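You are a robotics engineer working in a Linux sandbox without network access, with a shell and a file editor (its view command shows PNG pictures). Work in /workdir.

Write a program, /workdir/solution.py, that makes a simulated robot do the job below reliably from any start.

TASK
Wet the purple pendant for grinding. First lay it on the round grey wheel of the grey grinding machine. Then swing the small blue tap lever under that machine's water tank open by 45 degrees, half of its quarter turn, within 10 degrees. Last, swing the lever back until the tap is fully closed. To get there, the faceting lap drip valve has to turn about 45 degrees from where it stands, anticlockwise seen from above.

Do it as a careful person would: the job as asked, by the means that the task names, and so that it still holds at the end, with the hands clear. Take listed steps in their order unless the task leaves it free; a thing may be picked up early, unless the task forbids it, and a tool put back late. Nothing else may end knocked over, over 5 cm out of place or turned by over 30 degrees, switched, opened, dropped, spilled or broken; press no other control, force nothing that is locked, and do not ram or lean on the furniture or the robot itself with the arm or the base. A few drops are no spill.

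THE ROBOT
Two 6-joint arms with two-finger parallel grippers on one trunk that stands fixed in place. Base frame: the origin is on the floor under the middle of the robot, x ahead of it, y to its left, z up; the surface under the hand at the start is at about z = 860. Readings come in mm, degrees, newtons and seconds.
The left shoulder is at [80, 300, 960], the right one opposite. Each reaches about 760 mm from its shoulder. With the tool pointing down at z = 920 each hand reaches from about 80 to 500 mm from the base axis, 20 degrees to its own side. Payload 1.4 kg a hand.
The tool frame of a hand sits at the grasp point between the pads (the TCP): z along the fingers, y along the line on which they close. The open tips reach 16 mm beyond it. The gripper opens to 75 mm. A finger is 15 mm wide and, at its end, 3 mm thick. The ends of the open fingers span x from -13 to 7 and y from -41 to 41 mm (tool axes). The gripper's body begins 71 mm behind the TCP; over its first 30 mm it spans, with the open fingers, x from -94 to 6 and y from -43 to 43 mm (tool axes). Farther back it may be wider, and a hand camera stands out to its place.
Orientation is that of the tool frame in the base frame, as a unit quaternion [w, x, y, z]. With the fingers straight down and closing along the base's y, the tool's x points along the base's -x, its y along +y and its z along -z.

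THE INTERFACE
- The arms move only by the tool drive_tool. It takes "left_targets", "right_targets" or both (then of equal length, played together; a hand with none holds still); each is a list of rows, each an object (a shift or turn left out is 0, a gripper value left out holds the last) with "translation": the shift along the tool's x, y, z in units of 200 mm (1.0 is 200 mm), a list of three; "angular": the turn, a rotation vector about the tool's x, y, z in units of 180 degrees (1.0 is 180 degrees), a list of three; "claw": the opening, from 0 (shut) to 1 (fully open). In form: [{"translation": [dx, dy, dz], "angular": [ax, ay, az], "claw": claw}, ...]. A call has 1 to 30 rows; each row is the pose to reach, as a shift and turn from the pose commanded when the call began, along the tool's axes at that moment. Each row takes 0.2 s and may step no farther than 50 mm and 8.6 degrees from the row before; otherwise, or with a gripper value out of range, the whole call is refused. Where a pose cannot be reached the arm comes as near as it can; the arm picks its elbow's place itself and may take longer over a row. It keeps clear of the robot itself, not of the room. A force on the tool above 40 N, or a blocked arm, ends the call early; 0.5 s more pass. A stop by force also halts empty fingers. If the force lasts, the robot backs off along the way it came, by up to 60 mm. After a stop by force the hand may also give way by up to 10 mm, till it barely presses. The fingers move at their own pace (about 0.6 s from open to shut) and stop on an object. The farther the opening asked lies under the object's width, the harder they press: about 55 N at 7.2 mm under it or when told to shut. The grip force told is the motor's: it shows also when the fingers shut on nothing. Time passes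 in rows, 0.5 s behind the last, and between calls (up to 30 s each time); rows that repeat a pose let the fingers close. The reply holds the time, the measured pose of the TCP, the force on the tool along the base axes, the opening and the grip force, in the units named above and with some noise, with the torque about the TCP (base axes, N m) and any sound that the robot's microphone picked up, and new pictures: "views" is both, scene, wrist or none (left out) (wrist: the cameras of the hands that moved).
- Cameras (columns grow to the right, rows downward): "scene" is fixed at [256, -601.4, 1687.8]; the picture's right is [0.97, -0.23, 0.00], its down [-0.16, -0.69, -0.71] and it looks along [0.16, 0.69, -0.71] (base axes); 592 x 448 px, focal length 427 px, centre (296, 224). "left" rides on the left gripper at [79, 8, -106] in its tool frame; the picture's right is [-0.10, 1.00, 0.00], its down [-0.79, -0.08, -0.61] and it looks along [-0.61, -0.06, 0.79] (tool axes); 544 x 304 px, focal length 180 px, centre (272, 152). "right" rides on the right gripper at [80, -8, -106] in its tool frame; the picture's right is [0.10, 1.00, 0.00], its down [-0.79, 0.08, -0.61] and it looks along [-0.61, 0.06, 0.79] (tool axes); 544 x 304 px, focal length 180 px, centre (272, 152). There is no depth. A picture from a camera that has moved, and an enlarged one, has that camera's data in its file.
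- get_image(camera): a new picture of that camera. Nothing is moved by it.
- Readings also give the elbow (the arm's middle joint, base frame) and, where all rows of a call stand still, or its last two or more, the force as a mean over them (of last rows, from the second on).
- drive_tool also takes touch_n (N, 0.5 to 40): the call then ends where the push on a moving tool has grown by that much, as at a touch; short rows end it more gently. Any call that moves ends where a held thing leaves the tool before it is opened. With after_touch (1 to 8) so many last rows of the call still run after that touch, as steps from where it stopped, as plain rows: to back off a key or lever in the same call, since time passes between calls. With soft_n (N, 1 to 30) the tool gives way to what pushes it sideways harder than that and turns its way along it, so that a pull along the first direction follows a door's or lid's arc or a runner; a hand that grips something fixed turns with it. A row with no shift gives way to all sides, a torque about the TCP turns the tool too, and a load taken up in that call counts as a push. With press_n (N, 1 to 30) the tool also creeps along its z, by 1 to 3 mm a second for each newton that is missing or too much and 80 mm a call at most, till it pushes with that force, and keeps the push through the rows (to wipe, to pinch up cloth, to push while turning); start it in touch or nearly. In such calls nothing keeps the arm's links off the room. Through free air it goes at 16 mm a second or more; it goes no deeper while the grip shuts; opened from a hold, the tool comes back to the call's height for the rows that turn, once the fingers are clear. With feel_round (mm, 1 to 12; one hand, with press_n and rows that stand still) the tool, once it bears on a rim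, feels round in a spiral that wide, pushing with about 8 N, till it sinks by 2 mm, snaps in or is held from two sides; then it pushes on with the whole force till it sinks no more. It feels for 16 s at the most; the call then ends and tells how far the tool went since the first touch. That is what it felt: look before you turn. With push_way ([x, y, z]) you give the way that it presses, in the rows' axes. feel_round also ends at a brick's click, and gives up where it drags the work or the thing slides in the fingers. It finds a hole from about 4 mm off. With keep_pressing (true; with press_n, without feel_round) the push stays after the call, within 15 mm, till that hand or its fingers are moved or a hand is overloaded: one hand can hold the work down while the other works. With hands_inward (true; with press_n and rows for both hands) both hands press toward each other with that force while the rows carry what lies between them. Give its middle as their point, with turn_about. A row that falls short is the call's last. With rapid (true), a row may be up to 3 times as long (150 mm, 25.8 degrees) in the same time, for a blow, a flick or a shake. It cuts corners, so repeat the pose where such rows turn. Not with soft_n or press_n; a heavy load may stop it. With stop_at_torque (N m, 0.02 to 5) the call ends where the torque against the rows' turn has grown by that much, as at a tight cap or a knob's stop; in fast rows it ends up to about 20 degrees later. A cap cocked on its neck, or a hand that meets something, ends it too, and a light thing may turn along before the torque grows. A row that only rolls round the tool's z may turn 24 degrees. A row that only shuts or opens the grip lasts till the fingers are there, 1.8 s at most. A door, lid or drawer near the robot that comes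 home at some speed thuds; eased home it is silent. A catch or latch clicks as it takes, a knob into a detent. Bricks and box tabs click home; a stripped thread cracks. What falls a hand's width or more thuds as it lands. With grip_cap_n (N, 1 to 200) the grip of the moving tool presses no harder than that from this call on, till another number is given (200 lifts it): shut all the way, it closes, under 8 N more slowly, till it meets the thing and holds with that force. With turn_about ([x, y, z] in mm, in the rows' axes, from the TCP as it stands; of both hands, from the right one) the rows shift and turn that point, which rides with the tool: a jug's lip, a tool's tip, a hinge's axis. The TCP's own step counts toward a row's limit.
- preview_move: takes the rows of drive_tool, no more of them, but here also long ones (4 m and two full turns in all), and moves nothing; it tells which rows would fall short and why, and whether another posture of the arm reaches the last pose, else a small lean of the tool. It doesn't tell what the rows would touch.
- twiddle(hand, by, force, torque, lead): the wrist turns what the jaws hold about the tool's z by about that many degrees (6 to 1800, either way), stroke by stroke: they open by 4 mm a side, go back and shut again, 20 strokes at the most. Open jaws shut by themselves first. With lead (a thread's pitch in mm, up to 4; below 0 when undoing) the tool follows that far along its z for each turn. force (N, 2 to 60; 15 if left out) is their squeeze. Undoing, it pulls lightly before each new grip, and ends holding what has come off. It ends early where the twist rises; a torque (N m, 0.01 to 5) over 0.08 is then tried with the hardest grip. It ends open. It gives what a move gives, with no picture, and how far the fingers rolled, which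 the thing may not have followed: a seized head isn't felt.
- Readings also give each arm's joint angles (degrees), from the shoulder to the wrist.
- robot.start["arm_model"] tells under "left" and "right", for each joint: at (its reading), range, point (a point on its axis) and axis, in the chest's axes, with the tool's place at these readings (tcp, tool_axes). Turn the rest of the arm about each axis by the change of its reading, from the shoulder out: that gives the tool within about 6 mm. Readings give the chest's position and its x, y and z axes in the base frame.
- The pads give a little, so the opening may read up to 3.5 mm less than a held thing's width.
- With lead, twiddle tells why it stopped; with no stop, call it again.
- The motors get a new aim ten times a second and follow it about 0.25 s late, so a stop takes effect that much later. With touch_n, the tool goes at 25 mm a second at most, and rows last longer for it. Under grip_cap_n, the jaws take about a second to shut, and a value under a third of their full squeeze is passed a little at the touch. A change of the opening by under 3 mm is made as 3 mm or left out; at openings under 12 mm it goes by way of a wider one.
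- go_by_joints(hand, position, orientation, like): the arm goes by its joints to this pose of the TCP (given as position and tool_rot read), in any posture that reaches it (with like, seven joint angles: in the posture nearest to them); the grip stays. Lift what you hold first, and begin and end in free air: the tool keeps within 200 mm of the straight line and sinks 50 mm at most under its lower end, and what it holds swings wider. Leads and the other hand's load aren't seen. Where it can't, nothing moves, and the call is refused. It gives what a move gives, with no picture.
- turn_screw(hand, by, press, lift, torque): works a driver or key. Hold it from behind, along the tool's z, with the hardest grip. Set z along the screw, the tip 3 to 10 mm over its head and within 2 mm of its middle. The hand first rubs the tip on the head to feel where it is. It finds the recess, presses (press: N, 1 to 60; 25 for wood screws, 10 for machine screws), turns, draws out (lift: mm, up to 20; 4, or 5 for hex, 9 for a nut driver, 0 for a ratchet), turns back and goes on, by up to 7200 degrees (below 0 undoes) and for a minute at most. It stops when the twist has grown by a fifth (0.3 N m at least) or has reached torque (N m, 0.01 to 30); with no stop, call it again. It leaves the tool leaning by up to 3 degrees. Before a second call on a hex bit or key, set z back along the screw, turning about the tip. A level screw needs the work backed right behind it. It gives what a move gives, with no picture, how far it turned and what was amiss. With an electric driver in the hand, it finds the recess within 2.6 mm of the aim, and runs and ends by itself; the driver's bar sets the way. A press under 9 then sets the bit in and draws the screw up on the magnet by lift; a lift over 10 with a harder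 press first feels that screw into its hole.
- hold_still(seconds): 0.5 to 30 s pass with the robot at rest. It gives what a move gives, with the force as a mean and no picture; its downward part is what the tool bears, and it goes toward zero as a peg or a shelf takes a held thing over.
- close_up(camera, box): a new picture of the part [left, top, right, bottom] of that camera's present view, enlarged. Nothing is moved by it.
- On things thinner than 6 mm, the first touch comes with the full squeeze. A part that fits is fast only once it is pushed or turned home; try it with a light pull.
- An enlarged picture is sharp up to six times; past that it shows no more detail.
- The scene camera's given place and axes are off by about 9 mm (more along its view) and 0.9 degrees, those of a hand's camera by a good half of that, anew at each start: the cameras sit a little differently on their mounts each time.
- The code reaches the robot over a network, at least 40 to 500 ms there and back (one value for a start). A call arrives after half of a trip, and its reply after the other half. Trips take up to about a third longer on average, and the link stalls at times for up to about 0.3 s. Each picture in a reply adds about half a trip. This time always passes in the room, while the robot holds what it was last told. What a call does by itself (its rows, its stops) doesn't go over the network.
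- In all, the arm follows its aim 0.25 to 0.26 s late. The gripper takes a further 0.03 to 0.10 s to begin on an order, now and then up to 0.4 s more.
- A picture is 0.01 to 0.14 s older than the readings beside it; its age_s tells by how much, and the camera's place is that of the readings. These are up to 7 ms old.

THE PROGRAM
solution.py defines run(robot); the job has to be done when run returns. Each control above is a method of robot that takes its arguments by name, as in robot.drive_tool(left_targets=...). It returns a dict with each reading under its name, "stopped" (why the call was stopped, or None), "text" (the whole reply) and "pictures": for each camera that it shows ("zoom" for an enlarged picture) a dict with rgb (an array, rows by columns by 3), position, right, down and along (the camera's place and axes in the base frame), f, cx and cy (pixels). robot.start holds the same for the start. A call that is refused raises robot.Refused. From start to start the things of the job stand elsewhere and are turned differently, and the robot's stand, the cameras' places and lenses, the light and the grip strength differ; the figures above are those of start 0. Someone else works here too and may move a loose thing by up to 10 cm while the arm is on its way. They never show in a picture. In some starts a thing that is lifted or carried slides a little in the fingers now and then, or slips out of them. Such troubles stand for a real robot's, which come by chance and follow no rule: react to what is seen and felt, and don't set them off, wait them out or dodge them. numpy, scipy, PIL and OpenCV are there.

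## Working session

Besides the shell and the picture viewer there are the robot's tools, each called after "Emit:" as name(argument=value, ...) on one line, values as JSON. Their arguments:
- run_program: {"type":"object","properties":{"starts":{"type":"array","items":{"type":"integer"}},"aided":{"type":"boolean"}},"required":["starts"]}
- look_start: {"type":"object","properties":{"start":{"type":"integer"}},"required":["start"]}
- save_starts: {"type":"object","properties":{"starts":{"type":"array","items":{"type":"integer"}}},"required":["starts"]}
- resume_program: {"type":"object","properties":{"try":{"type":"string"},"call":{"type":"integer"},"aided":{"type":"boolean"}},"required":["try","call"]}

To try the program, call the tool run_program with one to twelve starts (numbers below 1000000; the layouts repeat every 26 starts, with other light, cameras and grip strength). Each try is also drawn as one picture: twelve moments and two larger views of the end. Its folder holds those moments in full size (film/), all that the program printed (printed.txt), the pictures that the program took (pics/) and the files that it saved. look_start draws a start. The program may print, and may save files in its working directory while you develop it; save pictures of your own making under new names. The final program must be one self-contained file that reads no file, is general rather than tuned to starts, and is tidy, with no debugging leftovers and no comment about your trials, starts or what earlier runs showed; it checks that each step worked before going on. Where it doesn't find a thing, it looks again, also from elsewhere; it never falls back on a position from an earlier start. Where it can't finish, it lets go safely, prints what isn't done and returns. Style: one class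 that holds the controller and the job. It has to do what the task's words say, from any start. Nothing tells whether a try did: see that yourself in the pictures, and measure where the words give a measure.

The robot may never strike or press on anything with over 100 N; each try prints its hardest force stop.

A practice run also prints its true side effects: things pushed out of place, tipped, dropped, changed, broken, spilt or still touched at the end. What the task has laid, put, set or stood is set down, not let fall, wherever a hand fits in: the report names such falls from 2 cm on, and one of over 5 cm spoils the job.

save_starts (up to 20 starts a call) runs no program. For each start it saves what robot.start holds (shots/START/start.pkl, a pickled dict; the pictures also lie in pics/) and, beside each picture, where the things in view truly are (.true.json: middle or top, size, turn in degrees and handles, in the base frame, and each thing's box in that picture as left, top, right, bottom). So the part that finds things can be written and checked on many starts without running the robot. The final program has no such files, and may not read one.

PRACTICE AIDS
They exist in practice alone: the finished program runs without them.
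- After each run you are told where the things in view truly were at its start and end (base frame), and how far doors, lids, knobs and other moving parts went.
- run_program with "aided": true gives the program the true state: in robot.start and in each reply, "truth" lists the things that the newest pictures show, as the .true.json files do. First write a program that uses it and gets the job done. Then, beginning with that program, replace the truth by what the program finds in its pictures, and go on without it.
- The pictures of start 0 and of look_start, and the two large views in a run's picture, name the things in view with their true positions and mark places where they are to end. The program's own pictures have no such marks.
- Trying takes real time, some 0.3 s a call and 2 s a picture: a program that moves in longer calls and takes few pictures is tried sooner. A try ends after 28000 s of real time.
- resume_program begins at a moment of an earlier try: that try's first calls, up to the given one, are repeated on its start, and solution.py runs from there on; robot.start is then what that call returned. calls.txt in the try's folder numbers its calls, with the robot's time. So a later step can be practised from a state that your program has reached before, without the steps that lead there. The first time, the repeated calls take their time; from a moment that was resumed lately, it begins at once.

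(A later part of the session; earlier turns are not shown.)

View /workdir/m0.png

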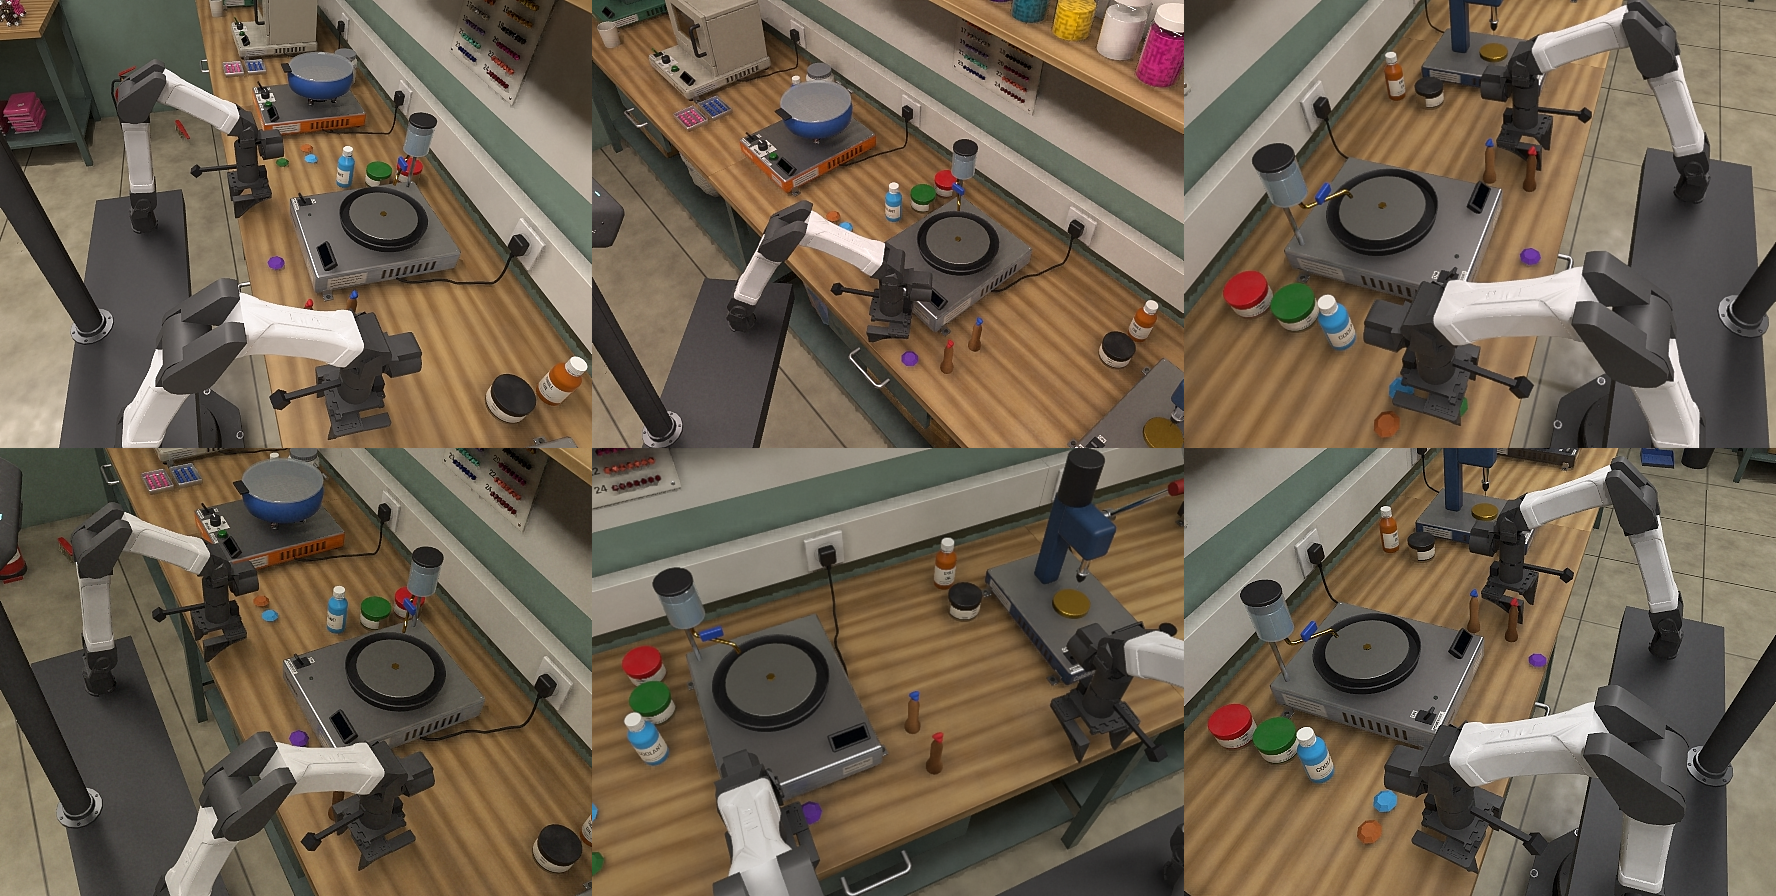

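View /workdir/m1.png

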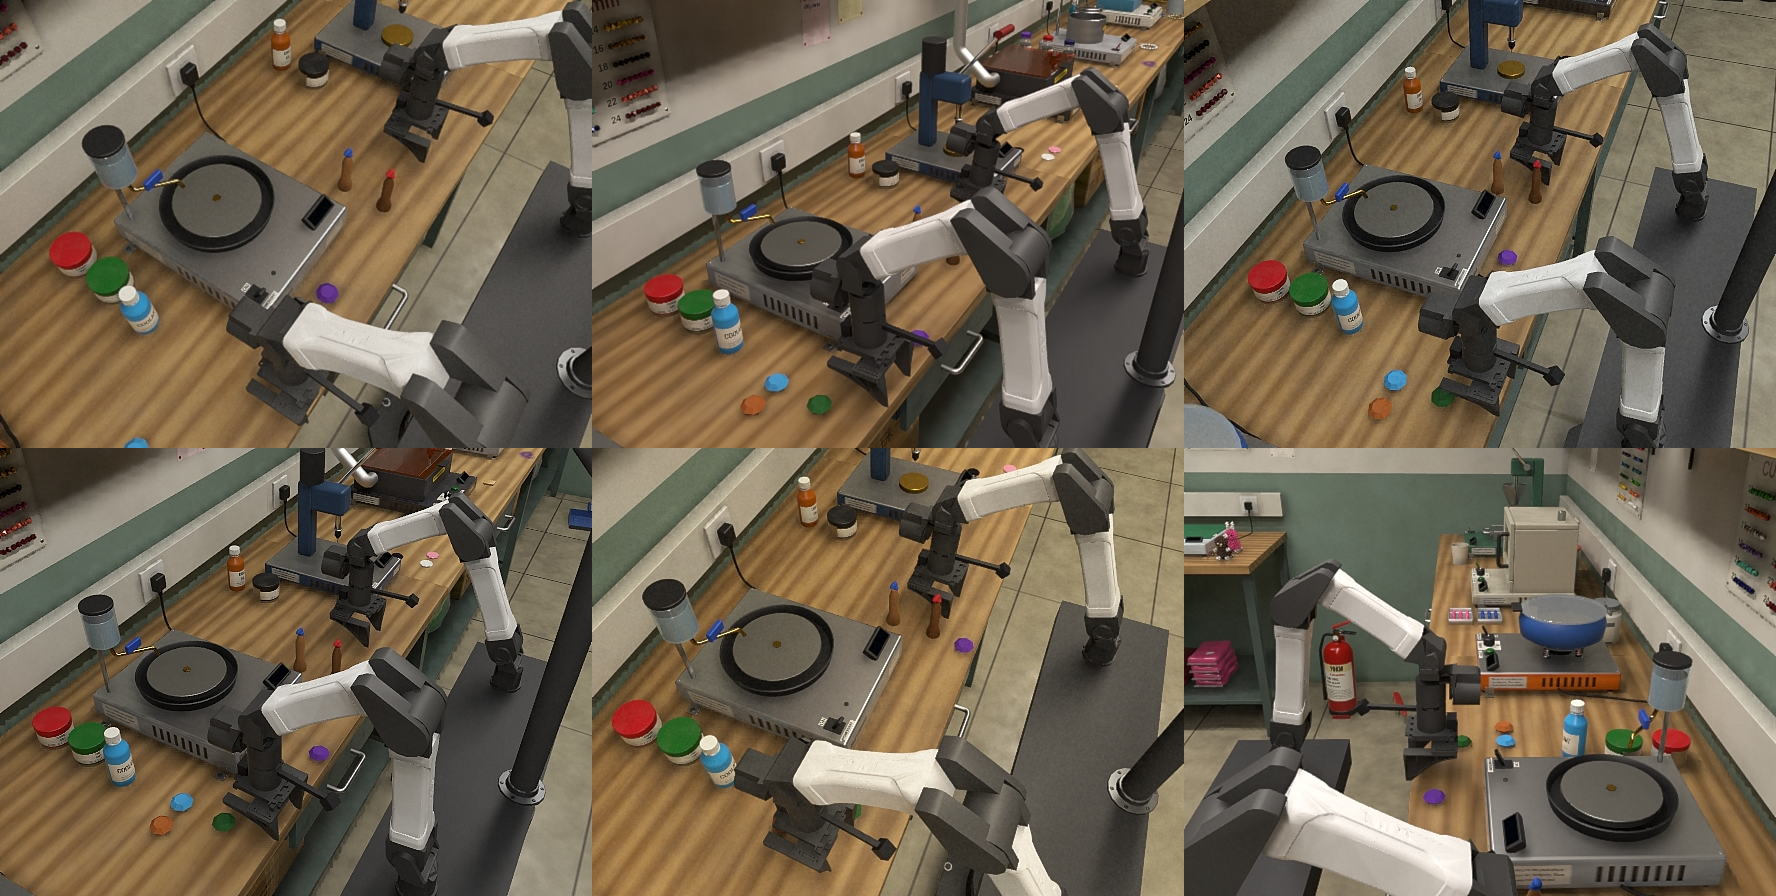

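View /workdir/m2.png

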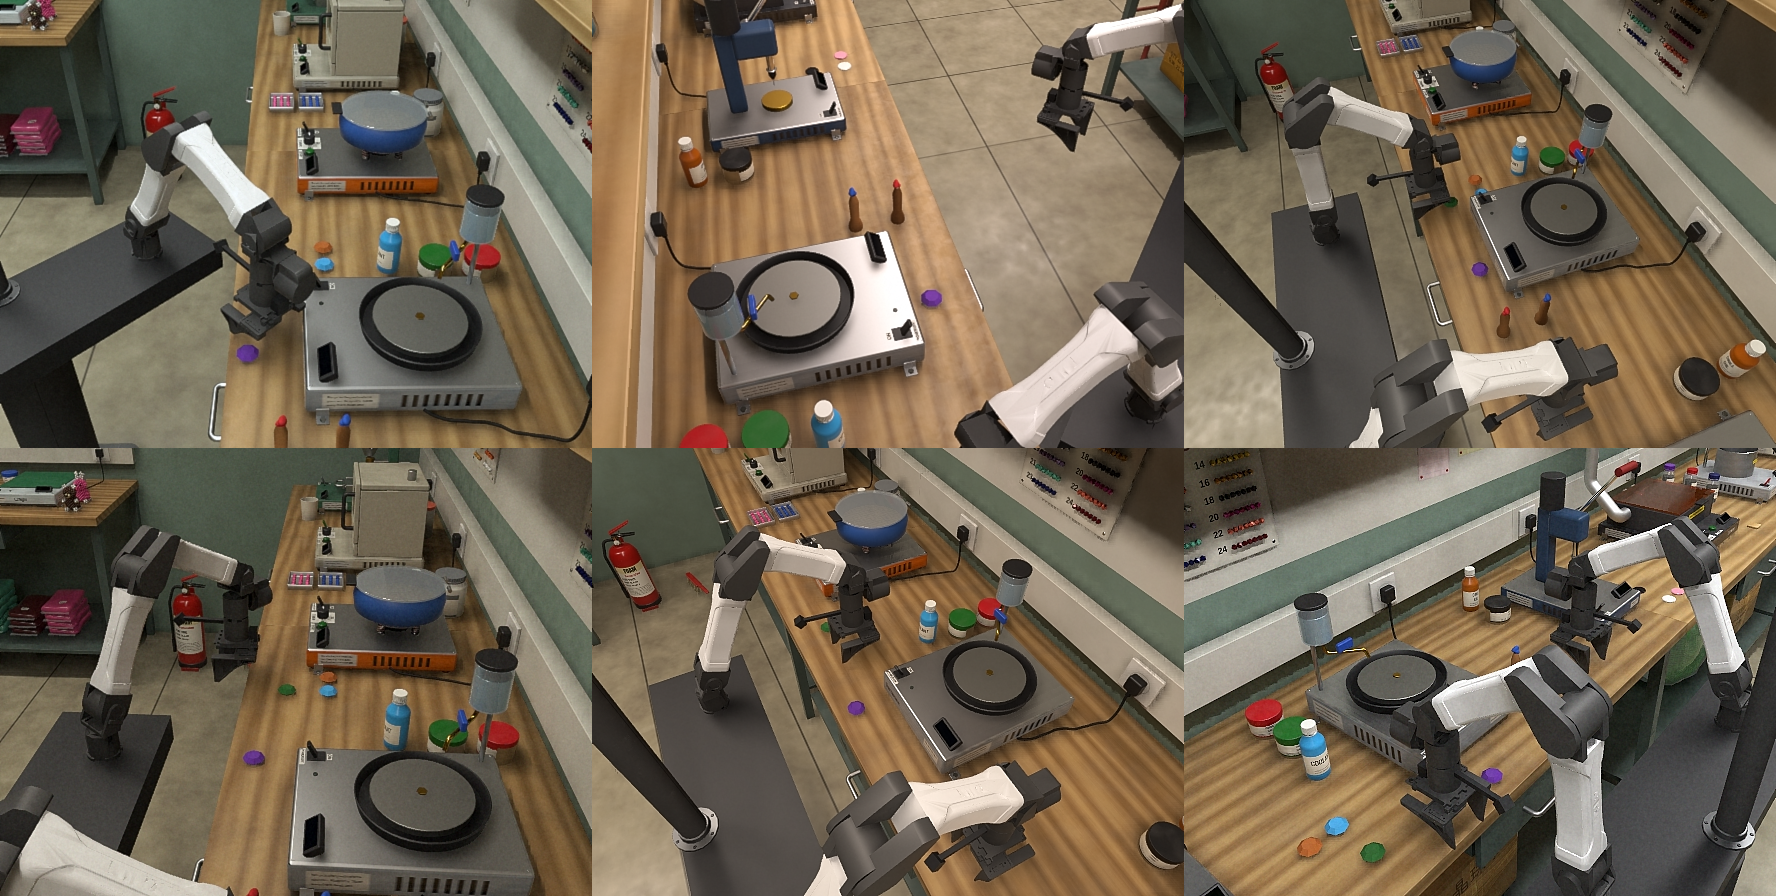

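View /workdir/m3.png

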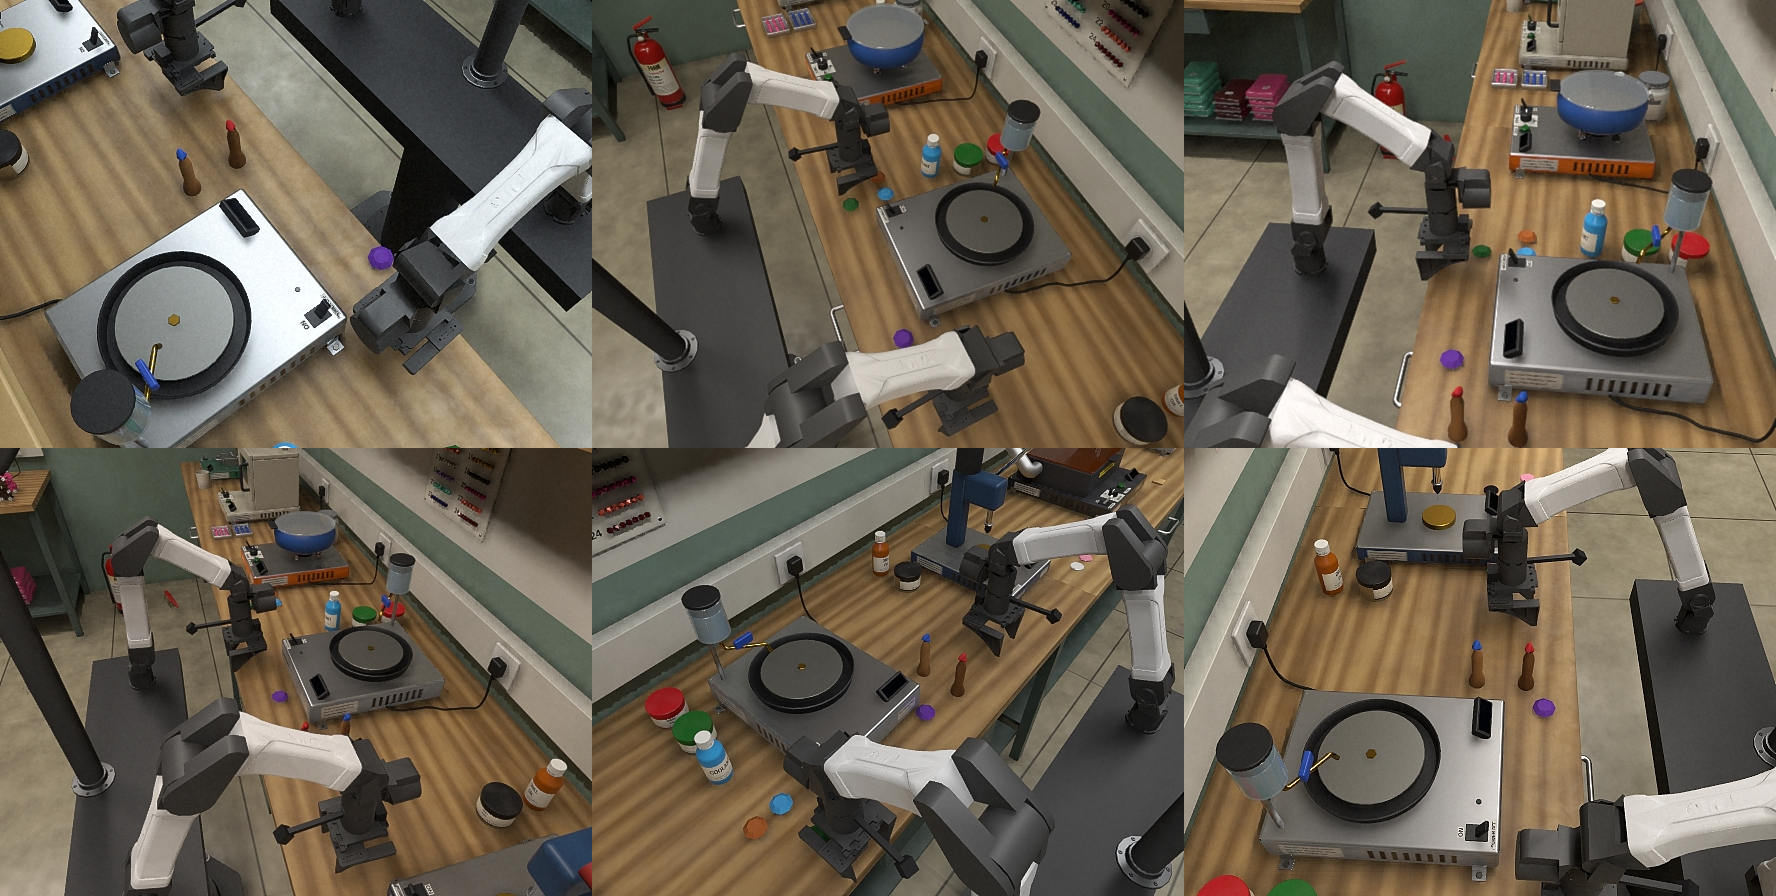

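```bash
cd /workdir; cat > solution.py <<'E'
import numpy as np, pickle
def run(robot):
    s=robot.start
    cam=s['pictures']['scene']
    def proj(p):
        d=np.array(p)-cam['position']
        z=d@cam['along']
        return cam['cx']+cam['f']*(d@cam['right'])/z, cam['cy']+cam['f']*(d@cam['down'])/z, cam['f']/z
    tr=s['truth']
    print(type(tr))
    th=tr['things'] if isinstance(tr,dict) and 'things' in tr else tr
    print(str(th)[:600])
    out={}
    seen=set()
    for t in th:
        n=t['name']
        if n in seen: continue
        if n in('faceting lap drip valve','faceting lap wheel','dull pendant'):
            seen.add(n)
            u,v,k=proj(t['centre'])
            sizes={'faceting lap drip valve':[49,130*k*1.32],'faceting lap wheel':[150*k*1.32],'dull pendant':[49]}[n]
            for w in sizes:
                h=w*448/592
                box=[int(max(0,u-w)),int(max(0,v-h)),int(min(592,u+w)),int(min(448,v+h))]
                r=robot.close_up(camera='scene',box=box)
                p=r['pictures']['zoom']
                print(n,box,{a:(b if a!='rgb' else b.shape) for a,b in p.items()},r.get('time_s'),list(r.keys()))
E
```

```text
(no output)
```

Emit:
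run_program(starts=[4,11,18,23], aided=true)

```text
start 4: the program ran to its end; ended at 2 s after 4 calls; force stops 0; side effects: none; picture: runs/004_start4/film.png
truly, at the start (base frame, mm): dull pendant middle [415.0, 227.0, 867.0], turned -106.0 degrees; faceting lap wheel middle [660.0, 210.0, 947.0], turned to 0.0 degrees (shut 0.0, open 360.0); faceting lap drip valve middle [725.0, 285.0, 1045.0], turned to 0.0 degrees (shut 0.0, open 90.0); machine bench second drawer middle [457.0, 150.0, 755.0], slid to 0.0 (shut 0.0, open 320.0); dop stick middle [410.0, -15.0, 918.0], turned 90.0 degrees; dull pendant middle [476.0, 590.0, 867.0], turned 90.0 degrees; dop stick middle [505.0, -15.0, 918.0], turned 90.0 degrees; bead drill chuck middle [620.0, -450.0, 998.0], turned to 0.0 degrees (shut 0.0, open 360.0); coolant bottle middle [644.0, 455.0, 921.0], turned -90.0 degrees; coolant cap middle [644.0, 455.0, 978.0], turned -90.0 degrees; bead drill ram middle [620.0, -450.0, 1055.0], slid to -0.0 (shut 0.0, open 35.0); dull pendant middle [571.0, 590.0, 867.0], turned 90.0 degrees; shell disc middle [505.0, -645.0, 863.0], turned 90.0 degrees; drill bits tin middle [742.0, -255.0, 887.0], turned -78.0 degrees; dull pendant middle [571.0, 650.0, 867.0], turned 90.0 degrees
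truly, at the end (base frame, mm): dull pendant middle [415.0, 227.0, 867.0], turned -106.0 degrees; faceting lap wheel middle [660.0, 210.0, 947.0], turned to 0.0 degrees (shut 0.0, open 360.0); faceting lap drip valve middle [725.0, 285.0, 1045.0], turned to 0.0 degrees (shut 0.0, open 90.0); machine bench second drawer middle [457.0, 150.0, 755.0], slid to 0.0 (shut 0.0, open 320.0); dop stick middle [410.0, -15.0, 918.0], turned 90.0 degrees; dull pendant middle [476.0, 590.0, 867.0], turned 90.0 degrees; dop stick middle [505.0, -15.0, 918.0], turned 90.0 degrees; bead drill chuck middle [620.0, -450.0, 998.0], turned to 0.0 degrees (shut 0.0, open 360.0); coolant bottle middle [644.0, 455.0, 921.0], turned -90.0 degrees; coolant cap middle [644.0, 455.0, 978.0], turned -90.0 degrees; bead drill ram middle [620.0, -450.0, 1055.0], slid to -0.0 (shut 0.0, open 35.0); dull pendant middle [571.0, 590.0, 867.0], turned 90.0 degrees; shell disc middle [505.0, -645.0, 863.0], turned 90.0 degrees; drill bits tin middle [742.0, -255.0, 887.0], turned -78.0 degrees; dull pendant middle [571.0, 650.0, 867.0], turned 90.0 degrees
truly, parts that move: faceting lap wheel turns from 0 (shut) to 360 (open) degrees: 0 at the start, 0 to 0 on the way, 0 at the end; faceting lap drip valve turns from 0 (shut) to 90 (open) degrees: 0 at the start, 0 to 0 on the way, 0 at the end; machine bench second drawer slides from 0 (shut) to 320 (open) mm: 0 at the start, 0 to 0 on the way, 0 at the end; bead drill chuck turns from 0 (shut) to 360 (open) degrees: 0 at the start, 0 to 0 on the way, 0 at the end; bead drill ram slides from 0 (shut) to 35 (open) mm: -0 at the start, -0 to -0 on the way, -0 at the end
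<class 'list'>
[{'name': 'dull pendant', 'centre': [415.0, 227.0, 867.0], 'size': [40.0, 40.0, 14.0], 'yaw': -106.0, 'tilt': 0, 'foot_top_z': [860.0, 874.0]}, {'name': 'faceting lap wheel', 'centre': [660.0, 210.0, 947.0], 'moves': 'turns', 'axis': [0.0, 0.0, 1.0], 'pivot': [660.0, 210.0, 940.0], 'now': 0.0, 'shut_open': [0.0, 360.0]}, {'name': 'faceting lap drip valve', 'centre': [725.0, 285.0, 1045.0], 'handles': [[725.0, 285.0, 1048.0]], 'moves': 'turns', 'axis': [0.0, 0.0, 1.0], 'pivot': [725.0, 285.0, 1040.0], 'now': 0.0, 'shut_open': [0.0, 90.0]}, {'name': 'machine bench second drawer', 'centre': [457.
dull pendant [176, 318, 274, 392] {'position': array([ -15.5,  275.4, 1810.1]), 'right': array([-0.394 , -0.9191,  0.    ]), 'down': array([-0.735 ,  0.3151, -0.6004]), 'along': array([ 0.5519, -0.2366, -0.7997]), 'f': 3395.1, 'cx': 724.9, 'cy': -567.3, 'age_s': 0.106, 'rgb': (448, 592, 3)} None ['stopped', 'text', '6.04 times; it has an f, cx and cy of its own', 'truth', 'pictures']
faceting lap wheel [85, 146, 291, 302] {'position': array([ -15.5,  275.4, 1810.1]), 'right': array([-0.394 , -0.9191,  0.    ]), 'down': array([-0.735 ,  0.3151, -0.6004]), 'along': array([ 0.5519, -0.2366, -0.7997]), 'f': 1614.0, 'cx': 606.2, 'cy': 224.0, 'age_s': 0.071, 'rgb': (448, 592, 3)} None ['stopped', 'text', '2.87 times; it has an f, cx and cy of its own', 'truth', 'pictures']
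faceting lap drip valve [81, 141, 179, 215] {'position': array([ -15.5,  275.4, 1810.1]), 'right': array([-0.394 , -0.9191,  0.    ]), 'down': array([-0.735 ,  0.3151, -0.6004]), 'along': array([ 0.5519, -0.2366, -0.7997]), 'f': 3395.1, 'cx': 1298.8, 'cy': 501.9, 'age_s': 0.056, 'rgb': (448, 592, 3)} None ['stopped', 'text', '6.04 times; it has an f, cx and cy of its own', 'truth', 'pictures']
faceting lap drip valve [35, 107, 224, 250] {'position': array([ -15.5,  275.4, 1810.1]), 'right': array([-0.394 , -0.9191,  0.    ]), 'down': array([-0.735 ,  0.3151, -0.6004]), 'along': array([ 0.5519, -0.2366, -0.7997]), 'f': 1760.4, 'cx': 817.5, 'cy': 366.5, 'age_s': 0.08, 'rgb': (448, 592, 3)} None ['stopped', 'text', '3.13 times; it has an f, cx and cy of its own', 'truth', 'pictures']

start 11: the program ran to its end; ended at 2 s after 4 calls; force stops 0; side effects: none; picture: runs/004_start11/film.png
truly, at the start (base frame, mm): dull pendant middle [357.0, 211.0, 867.0], turned 4.0 degrees; faceting lap wheel middle [660.0, 110.0, 947.0], turned to 0.0 degrees (shut 0.0, open 360.0); faceting lap drip valve middle [725.0, 185.0, 1045.0], turned to 0.0 degrees (shut 0.0, open 90.0); dull pendant middle [410.0, 406.0, 867.0], turned 90.0 degrees; dop stick middle [410.0, -115.0, 918.0], turned 90.0 degrees; bead drill power switch middle [488.0, -470.0, 926.0], turned to -28.0 degrees (shut -28.0, open 28.0); faceting lap power switch middle [478.0, 220.0, 946.0], turned to -28.0 degrees (shut -28.0, open 28.0); dop stick middle [505.0, -115.0, 918.0], turned 90.0 degrees; dull pendant middle [505.0, 406.0, 867.0], turned 90.0 degrees; dull pendant middle [505.0, 466.0, 867.0], turned 90.0 degrees; machine bench second drawer middle [457.0, 50.0, 755.0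], slid to 0.0 (shut 0.0, open 320.0); coolant bottle middle [644.0, 355.0, 921.0], turned -90.0 degrees; coolant cap middle [644.0, 355.0, 978.0], turned -90.0 degrees; fine grit tin middle [742.0, 335.0, 887.0], turned -112.0 degrees
truly, at the end (base frame, mm): dull pendant middle [357.0, 211.0, 867.0], turned 4.0 degrees; faceting lap wheel middle [660.0, 110.0, 947.0], turned to 0.0 degrees (shut 0.0, open 360.0); faceting lap drip valve middle [725.0, 185.0, 1045.0], turned to 0.0 degrees (shut 0.0, open 90.0); dull pendant middle [410.0, 406.0, 867.0], turned 90.0 degrees; dop stick middle [410.0, -115.0, 918.0], turned 90.0 degrees; bead drill power switch middle [488.0, -470.0, 926.0], turned to -28.0 degrees (shut -28.0, open 28.0); faceting lap power switch middle [478.0, 220.0, 946.0], turned to -28.0 degrees (shut -28.0, open 28.0); dop stick middle [505.0, -115.0, 918.0], turned 90.0 degrees; dull pendant middle [505.0, 406.0, 867.0], turned 90.0 degrees; dull pendant middle [505.0, 466.0, 867.0], turned 90.0 degrees; machine bench second drawer middle [457.0, 50.0, 755.0], slid to 0.0 (shut 0.0, open 320.0); coolant bottle middle [644.0, 355.0, 921.0], turned -90.0 degrees; coolant cap middle [644.0, 355.0, 978.0], turned -90.0 degrees; fine grit tin middle [742.0, 335.0, 887.0], turned -112.0 degrees
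truly, parts that move: faceting lap wheel turns from 0 (shut) to 360 (open) degrees: 0 at the start, 0 to 0 on the way, 0 at the end; faceting lap drip valve turns from 0 (shut) to 90 (open) degrees: 0 at the start, 0 to 0 on the way, 0 at the end; bead drill power switch turns from -28 (shut) to 28 (open) degrees: -28 at the start, -28 to -28 on the way, -28 at the end; faceting lap power switch turns from -28 (shut) to 28 (open) degrees: -28 at the start, -28 to -28 on the way, -28 at the end; machine bench second drawer slides from 0 (shut) to 320 (open) mm: 0 at the start, 0 to 0 on the way, 0 at the end
<class 'list'>
[{'name': 'dull pendant', 'centre': [357.0, 211.0, 867.0], 'size': [40.0, 40.0, 14.0], 'yaw': 4.0, 'tilt': 0, 'foot_top_z': [860.0, 874.0]}, {'name': 'faceting lap wheel', 'centre': [660.0, 110.0, 947.0], 'moves': 'turns', 'axis': [0.0, 0.0, 1.0], 'pivot': [660.0, 110.0, 940.0], 'now': 0.0, 'shut_open': [0.0, 360.0]}, {'name': 'faceting lap drip valve', 'centre': [725.0, 185.0, 1045.0], 'handles': [[725.0, 185.0, 1048.0]], 'moves': 'turns', 'axis': [0.0, 0.0, 1.0], 'pivot': [725.0, 185.0, 1040.0], 'now': 0.0, 'shut_open': [0.0, 90.0]}, {'name': 'dull pendant', 'centre': [410.0, 406.0, 867.0], 
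dull pendant [208, 307, 306, 382] {'position': array([ 395.8, -727.3, 1565.9]), 'right': array([ 0.9994, -0.0345,  0.    ]), 'down': array([-0.0149, -0.432 , -0.9017]), 'along': array([ 0.0311,  0.9012, -0.4323]), 'f': 3676.2, 'cx': 529.0, 'cy': -495.8, 'age_s': 0.108, 'rgb': (448, 592, 3)} None ['stopped', 'text', '5.97 times; it has an f, cx and cy of its own', 'truth', 'pictures']
faceting lap wheel [318, 249, 554, 428] {'position': array([ 395.8, -727.3, 1565.9]), 'right': array([ 0.9994, -0.0345,  0.    ]), 'down': array([-0.0149, -0.432 , -0.9017]), 'along': array([ 0.0311,  0.9012, -0.4323]), 'f': 1540.3, 'cx': -54.4, 'cy': -62.6, 'age_s': 0.112, 'rgb': (448, 592, 3)} None ['stopped', 'text', '2.50 times; it has an f, cx and cy of its own', 'truth', 'pictures']
faceting lap drip valve [420, 228, 518, 302] {'position': array([ 395.8, -727.3, 1565.9]), 'right': array([ 0.9994, -0.0345,  0.    ]), 'down': array([-0.0149, -0.432 , -0.9017]), 'along': array([ 0.0311,  0.9012, -0.4323]), 'f': 3717.7, 'cx': -749.1, 'cy': -23.7, 'age_s': 0.102, 'rgb': (448, 592, 3)} None ['stopped', 'text', '6.04 times; it has an f, cx and cy of its own', 'truth', 'pictures']
faceting lap drip valve [369, 189, 568, 340] {'position': array([ 395.8, -727.3, 1565.9]), 'right': array([ 0.9994, -0.0345,  0.    ]), 'down': array([-0.0149, -0.432 , -0.9017]), 'along': array([ 0.0311,  0.9012, -0.4323]), 'f': 1825.9, 'cx': -215.8, 'cy': 103.8, 'age_s': 0.116, 'rgb': (448, 592, 3)} None ['stopped', 'text', '2.97 times; it has an f, cx and cy of its own', 'truth', 'pictures']

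start 18: the program ran to its end; ended at 1 s after 4 calls; force stops 0; side effects: none; picture: runs/004_start18/film.png
truly, at the start (base frame, mm): dull pendant middle [378.0, 187.0, 867.0], turned -86.0 degrees; faceting lap wheel middle [710.0, 110.0, 947.0], turned to 0.0 degrees (shut 0.0, open 360.0); faceting lap drip valve middle [775.0, 185.0, 1045.0], turned to 0.0 degrees (shut 0.0, open 90.0); faceting lap power switch middle [528.0, 220.0, 946.0], turned to -28.0 degrees (shut -28.0, open 28.0); dop stick middle [460.0, -115.0, 918.0], turned 90.0 degrees; dull pendant middle [497.0, 490.0, 867.0], turned 90.0 degrees; bead drill power switch middle [538.0, -470.0, 926.0], turned to -28.0 degrees (shut -28.0, open 28.0); dop stick middle [555.0, -115.0, 918.0], turned 90.0 degrees; dull pendant middle [592.0, 490.0, 867.0], turned 90.0 degrees; coolant bottle middle [694.0, 355.0, 921.0], turned -90.0 degrees; machine bench second drawer middle [507.0, 50.0, 755.0], slid to 0.0 (shut 0.0, open 320.0); dull pendant middle [592.0, 550.0, 867.0], turned 90.0 degrees; drill bits tin middle [792.0, -355.0, 887.0], turned -78.0 degrees
truly, at the end (base frame, mm): dull pendant middle [378.0, 187.0, 867.0], turned -86.0 degrees; faceting lap wheel middle [710.0, 110.0, 947.0], turned to 0.0 degrees (shut 0.0, open 360.0); faceting lap drip valve middle [775.0, 185.0, 1045.0], turned to 0.0 degrees (shut 0.0, open 90.0); faceting lap power switch middle [528.0, 220.0, 946.0], turned to -28.0 degrees (shut -28.0, open 28.0); dop stick middle [460.0, -115.0, 918.0], turned 90.0 degrees; dull pendant middle [497.0, 490.0, 867.0], turned 90.0 degrees; bead drill power switch middle [538.0, -470.0, 926.0], turned to -28.0 degrees (shut -28.0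, open 28.0); dop stick middle [555.0, -115.0, 918.0], turned 90.0 degrees; dull pendant middle [592.0, 490.0, 867.0], turned 90.0 degrees; coolant bottle middle [694.0, 355.0, 921.0], turned -90.0 degrees; machine bench second drawer middle [507.0, 50.0, 755.0], slid to 0.0 (shut 0.0, open 320.0); dull pendant middle [592.0, 550.0, 867.0], turned 90.0 degrees; coolant cap middle [694.0, 355.0, 978.0], turned -90.0 degrees; drill bits tin middle [792.0, -355.0, 887.0], turned -78.0 degrees
truly, parts that move: faceting lap wheel turns from 0 (shut) to 360 (open) degrees: 0 at the start, 0 to 0 on the way, 0 at the end; faceting lap drip valve turns from 0 (shut) to 90 (open) degrees: 0 at the start, 0 to 0 on the way, 0 at the end; faceting lap power switch turns from -28 (shut) to 28 (open) degrees: -28 at the start, -28 to -28 on the way, -28 at the end; bead drill power switch turns from -28 (shut) to 28 (open) degrees: -28 at the start, -28 to -28 on the way, -28 at the end; machine bench second drawer slides from 0 (shut) to 320 (open) mm: 0 at the start, 0 to 0 on the way, 0 at the end
<class 'list'>
[{'name': 'dull pendant', 'centre': [378.0, 187.0, 867.0], 'size': [40.0, 40.0, 14.0], 'yaw': -86.0, 'tilt': 0, 'foot_top_z': [860.0, 874.0]}, {'name': 'faceting lap wheel', 'centre': [710.0, 110.0, 947.0], 'moves': 'turns', 'axis': [0.0, 0.0, 1.0], 'pivot': [710.0, 110.0, 940.0], 'now': 0.0, 'shut_open': [0.0, 360.0]}, {'name': 'faceting lap drip valve', 'centre': [775.0, 185.0, 1045.0], 'handles': [[775.0, 185.0, 1048.0]], 'moves': 'turns', 'axis': [0.0, 0.0, 1.0], 'pivot': [775.0, 185.0, 1040.0], 'now': 0.0, 'shut_open': [0.0, 90.0]}, {'name': 'faceting lap power switch', 'centre': [528.0, 
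dull pendant [336, 227, 434, 302] {'position': array([ 740.2,  438.6, 1800.9]), 'right': array([-0.8134,  0.5817,  0.    ]), 'down': array([ 0.5146,  0.7196, -0.4662]), 'along': array([-0.2712, -0.3792, -0.8847]), 'f': 3676.2, 'cx': -235.6, 'cy': -17.9, 'age_s': 0.117, 'rgb': (448, 592, 3)} None ['stopped', 'text', '5.97 times; it has an f, cx and cy of its own', 'truth', 'pictures']
faceting lap wheel [43, 221, 317, 429] {'position': array([ 740.2,  438.6, 1800.9]), 'right': array([-0.8134,  0.5817,  0.    ]), 'down': array([ 0.5146,  0.7196, -0.4662]), 'along': array([-0.2712, -0.3792, -0.8847]), 'f': 1325.6, 'cx': 545.8, 'cy': 6.5, 'age_s': 0.081, 'rgb': (448, 592, 3)} None ['stopped', 'text', '2.15 times; it has an f, cx and cy of its own', 'truth', 'pictures']
faceting lap drip valve [103, 339, 201, 414] {'position': array([ 740.2,  438.6, 1800.9]), 'right': array([-0.8134,  0.5817,  0.    ]), 'down': array([ 0.5146,  0.7196, -0.4662]), 'along': array([-0.2712, -0.3792, -0.8847]), 'f': 3676.2, 'cx': 1156.2, 'cy': -686.9, 'age_s': 0.101, 'rgb': (448, 592, 3)} None ['stopped', 'text', '5.97 times; it has an f, cx and cy of its own', 'truth', 'pictures']
faceting lap drip valve [12, 271, 292, 448] {'position': array([ 740.2,  438.6, 1800.9]), 'right': array([-0.8134,  0.5817,  0.    ]), 'down': array([ 0.5146,  0.7196, -0.4662]), 'along': array([-0.2712, -0.3792, -0.8847]), 'f': 1301.2, 'cx': 600.5, 'cy': -25.6, 'age_s': 0.065, 'rgb': (448, 592, 3)} None ['stopped', 'text', '2.11 times; it has an f, cx and cy of its own', 'truth', 'pictures']

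start 23: the program ran to its end; ended at 0 s after 4 calls; force stops 0; side effects: none; picture: runs/004_start23/film.png
truly, at the start (base frame, mm): dull pendant middle [376.0, -58.0, 867.0], turned 91.0 degrees; faceting lap wheel middle [660.0, 110.0, 947.0], turned to 0.0 degrees (shut 0.0, open 360.0); faceting lap drip valve middle [725.0, 185.0, 1045.0], turned to 0.0 degrees (shut 0.0, open 90.0); dull pendant middle [410.0, 420.0, 867.0], turned 90.0 degrees; dop stick middle [410.0, -115.0, 918.0], turned 90.0 degrees; bead drill power switch middle [488.0, -470.0, 926.0], turned to -28.0 degrees (shut -28.0, open 28.0); faceting lap power switch middle [478.0, 220.0, 946.0], turned to -28.0 degrees (shut -28.0, open 28.0); dop stick middle [505.0, -115.0, 918.0], turned 90.0 degrees; dull pendant middle [505.0, 480.0, 867.0], turned 90.0 degrees; machine bench second drawer middle [457.0, 50.0, 755.0], slid to 0.0 (shut 0.0, open 320.0); drill bits tin middle [742.0, -355.0, 887.0], turned -78.0 degrees; bead drill chuck middle [620.0, -550.0, 998.0], turned to 0.0 degrees (shut 0.0, open 360.0); bead drill ram middle [620.0, -550.0, 1055.0], slid to -0.0 (shut 0.0, open 35.0); fine grit tin middle [742.0, 335.0, 887.0], turned -112.0 degrees; drill oil bottle middle [840.0, -355.0, 921.0], turned -97.0 degrees
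truly, at the end (base frame, mm): dull pendant middle [376.0, -58.0, 867.0], turned 91.0 degrees; faceting lap wheel middle [660.0, 110.0, 947.0], turned to 0.0 degrees (shut 0.0, open 360.0); faceting lap drip valve middle [725.0, 185.0, 1045.0], turned to 0.0 degrees (shut 0.0, open 90.0); dull pendant middle [410.0, 420.0, 867.0], turned 90.0 degrees; dop stick middle [410.0, -115.0, 918.0], turned 90.0 degrees; bead drill power switch middle [488.0, -470.0, 926.0], turned to -28.0 degrees (shut -28.0, open 28.0); faceting lap power switch middle [478.0, 220.0, 946.0], turned to -28.0 degrees (shut -28.0, open 28.0); dop stick middle [505.0, -115.0, 918.0], turned 90.0 degrees; dull pendant middle [505.0, 480.0, 867.0], turned 90.0 degrees; machine bench second drawer middle [457.0, 50.0, 755.0], slid to 0.0 (shut 0.0, open 320.0); drill bits tin middle [742.0, -355.0, 887.0], turned -78.0 degrees; bead drill chuck middle [620.0, -550.0, 998.0], turned to 0.0 degrees (shut 0.0, open 360.0); bead drill ram middle [620.0, -550.0, 1055.0], slid to -0.0 (shut 0.0, open 35.0); fine grit tin middle [742.0, 335.0, 887.0], turned -112.0 degrees; drill oil bottle middle [840.0, -355.0, 921.0], turned -97.0 degrees
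truly, parts that move: faceting lap wheel turns from 0 (shut) to 360 (open) degrees: 0 at the start, 0 to 0 on the way, 0 at the end; faceting lap drip valve turns from 0 (shut) to 90 (open) degrees: 0 at the start, 0 to 0 on the way, 0 at the end; bead drill power switch turns from -28 (shut) to 28 (open) degrees: -28 at the start, -28 to -28 on the way, -28 at the end; faceting lap power switch turns from -28 (shut) to 28 (open) degrees: -28 at the start, -28 to -28 on the way, -28 at the end; machine bench second drawer slides from 0 (shut) to 320 (open) mm: 0 at the start, 0 to 0 on the way, 0 at the end; bead drill chuck turns from 0 (shut) to 360 (open) degrees: 0 at the start, 0 to 0 on the way, 0 at the end; bead drill ram slides from 0 (shut) to 35 (open) mm: -0 at the start, -0 to -0 on the way, -0 at the end
<class 'list'>
[{'name': 'dull pendant', 'centre': [376.0, -58.0, 867.0], 'size': [40.0, 40.0, 14.0], 'yaw': 91.0, 'tilt': 0, 'foot_top_z': [860.0, 874.0]}, {'name': 'faceting lap wheel', 'centre': [660.0, 110.0, 947.0], 'moves': 'turns', 'axis': [0.0, 0.0, 1.0], 'pivot': [660.0, 110.0, 940.0], 'now': 0.0, 'shut_open': [0.0, 360.0]}, {'name': 'faceting lap drip valve', 'centre': [725.0, 185.0, 1045.0], 'handles': [[725.0, 185.0, 1048.0]], 'moves': 'turns', 'axis': [0.0, 0.0, 1.0], 'pivot': [725.0, 185.0, 1040.0], 'now': 0.0, 'shut_open': [0.0, 90.0]}, {'name': 'dull pendant', 'centre': [410.0, 420.0, 867.0],
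dull pendant [312, 214, 410, 288] {'position': array([ 475. ,  561.2, 1748.7]), 'right': array([-0.9992, -0.0396,  0.    ]), 'down': array([-0.0314,  0.7911, -0.6109]), 'along': array([ 0.0242, -0.6104, -0.7917]), 'f': 3459.5, 'cx': -96.7, 'cy': 60.9, 'age_s': 0.11, 'rgb': (448, 592, 3)} None ['stopped', 'text', '6.04 times; it has an f, cx and cy of its own', 'truth', 'pictures']
faceting lap wheel [67, 209, 315, 397] {'position': array([ 475. ,  561.2, 1748.7]), 'right': array([-0.9992, -0.0396,  0.    ]), 'down': array([-0.0314,  0.7911, -0.6109]), 'along': array([ 0.0242, -0.6104, -0.7917]), 'f': 1364.7, 'cx': 546.2, 'cy': 35.7, 'age_s': 0.097, 'rgb': (448, 592, 3)} None ['stopped', 'text', '2.38 times; it has an f, cx and cy of its own', 'truth', 'pictures']
faceting lap drip valve [77, 276, 175, 350] {'position': array([ 475. ,  561.2, 1748.7]), 'right': array([-0.9992, -0.0396,  0.    ]), 'down': array([-0.0314,  0.7911, -0.6109]), 'along': array([ 0.0242, -0.6104, -0.7917]), 'f': 3459.5, 'cx': 1322.9, 'cy': -313.6, 'age_s': 0.084, 'rgb': (448, 592, 3)} None ['stopped', 'text', '6.04 times; it has an f, cx and cy of its own', 'truth', 'pictures']
faceting lap drip valve [2, 220, 250, 407] {'position': array([ 475. ,  561.2, 1748.7]), 'right': array([-0.9992, -0.0396,  0.    ]), 'down': array([-0.0314,  0.7911, -0.6109]), 'along': array([ 0.0242, -0.6104, -0.7917]), 'f': 1367.0, 'cx': 701.8, 'cy': 10.4, 'age_s': 0.07, 'rgb': (448, 592, 3)} None ['stopped', 'text', '2.39 times; it has an f, cx and cy of its own', 'truth', 'pictures']
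```

```bash
cd /workdir; ls runs/004_start4 runs/004_start4/pics; cat runs/004_start4/calls.txt; cat > mont.py <<'E'
import sys
from PIL import Image
out=sys.argv[1]; n=int(sys.argv[2]); fs=sys.argv[3:]
ims=[Image.open(f).convert('RGB') for f in fs]
w=max(i.width for i in ims); h=max(i.height for i in ims)
im=Image.new('RGB',(w*n,h*((len(ims)+n-1)//n)))
for k,i in enumerate(ims): im.paste(i,(w*(k%n),h*(k//n)))
if im.width>1800: im=im.resize((1800,int(im.height*1800/im.width)),Image.LANCZOS)
im.save(out)
E
python3 mont.py a.png 3 $(for s in 4 11 18 23; do ls runs/004_start$s/pics/*zoom*.png | sed -n '1p;3p;4p'; done)
```

```text
runs/004_start4:
calls.txt
film
film.png
pics
printed.txt
solution.py

runs/004_start4/pics:
000_left.json
000_left.png
000_right.json
000_right.png
000_scene.json
000_scene.png
001_zoom.json
001_zoom.png
002_zoom.json
002_zoom.png
003_zoom.json
003_zoom.png
004_zoom.json
004_zoom.png
1 0.1 s close_up
2 0.6 s close_up
3 1.0 s close_up
4 1.5 s close_up
```

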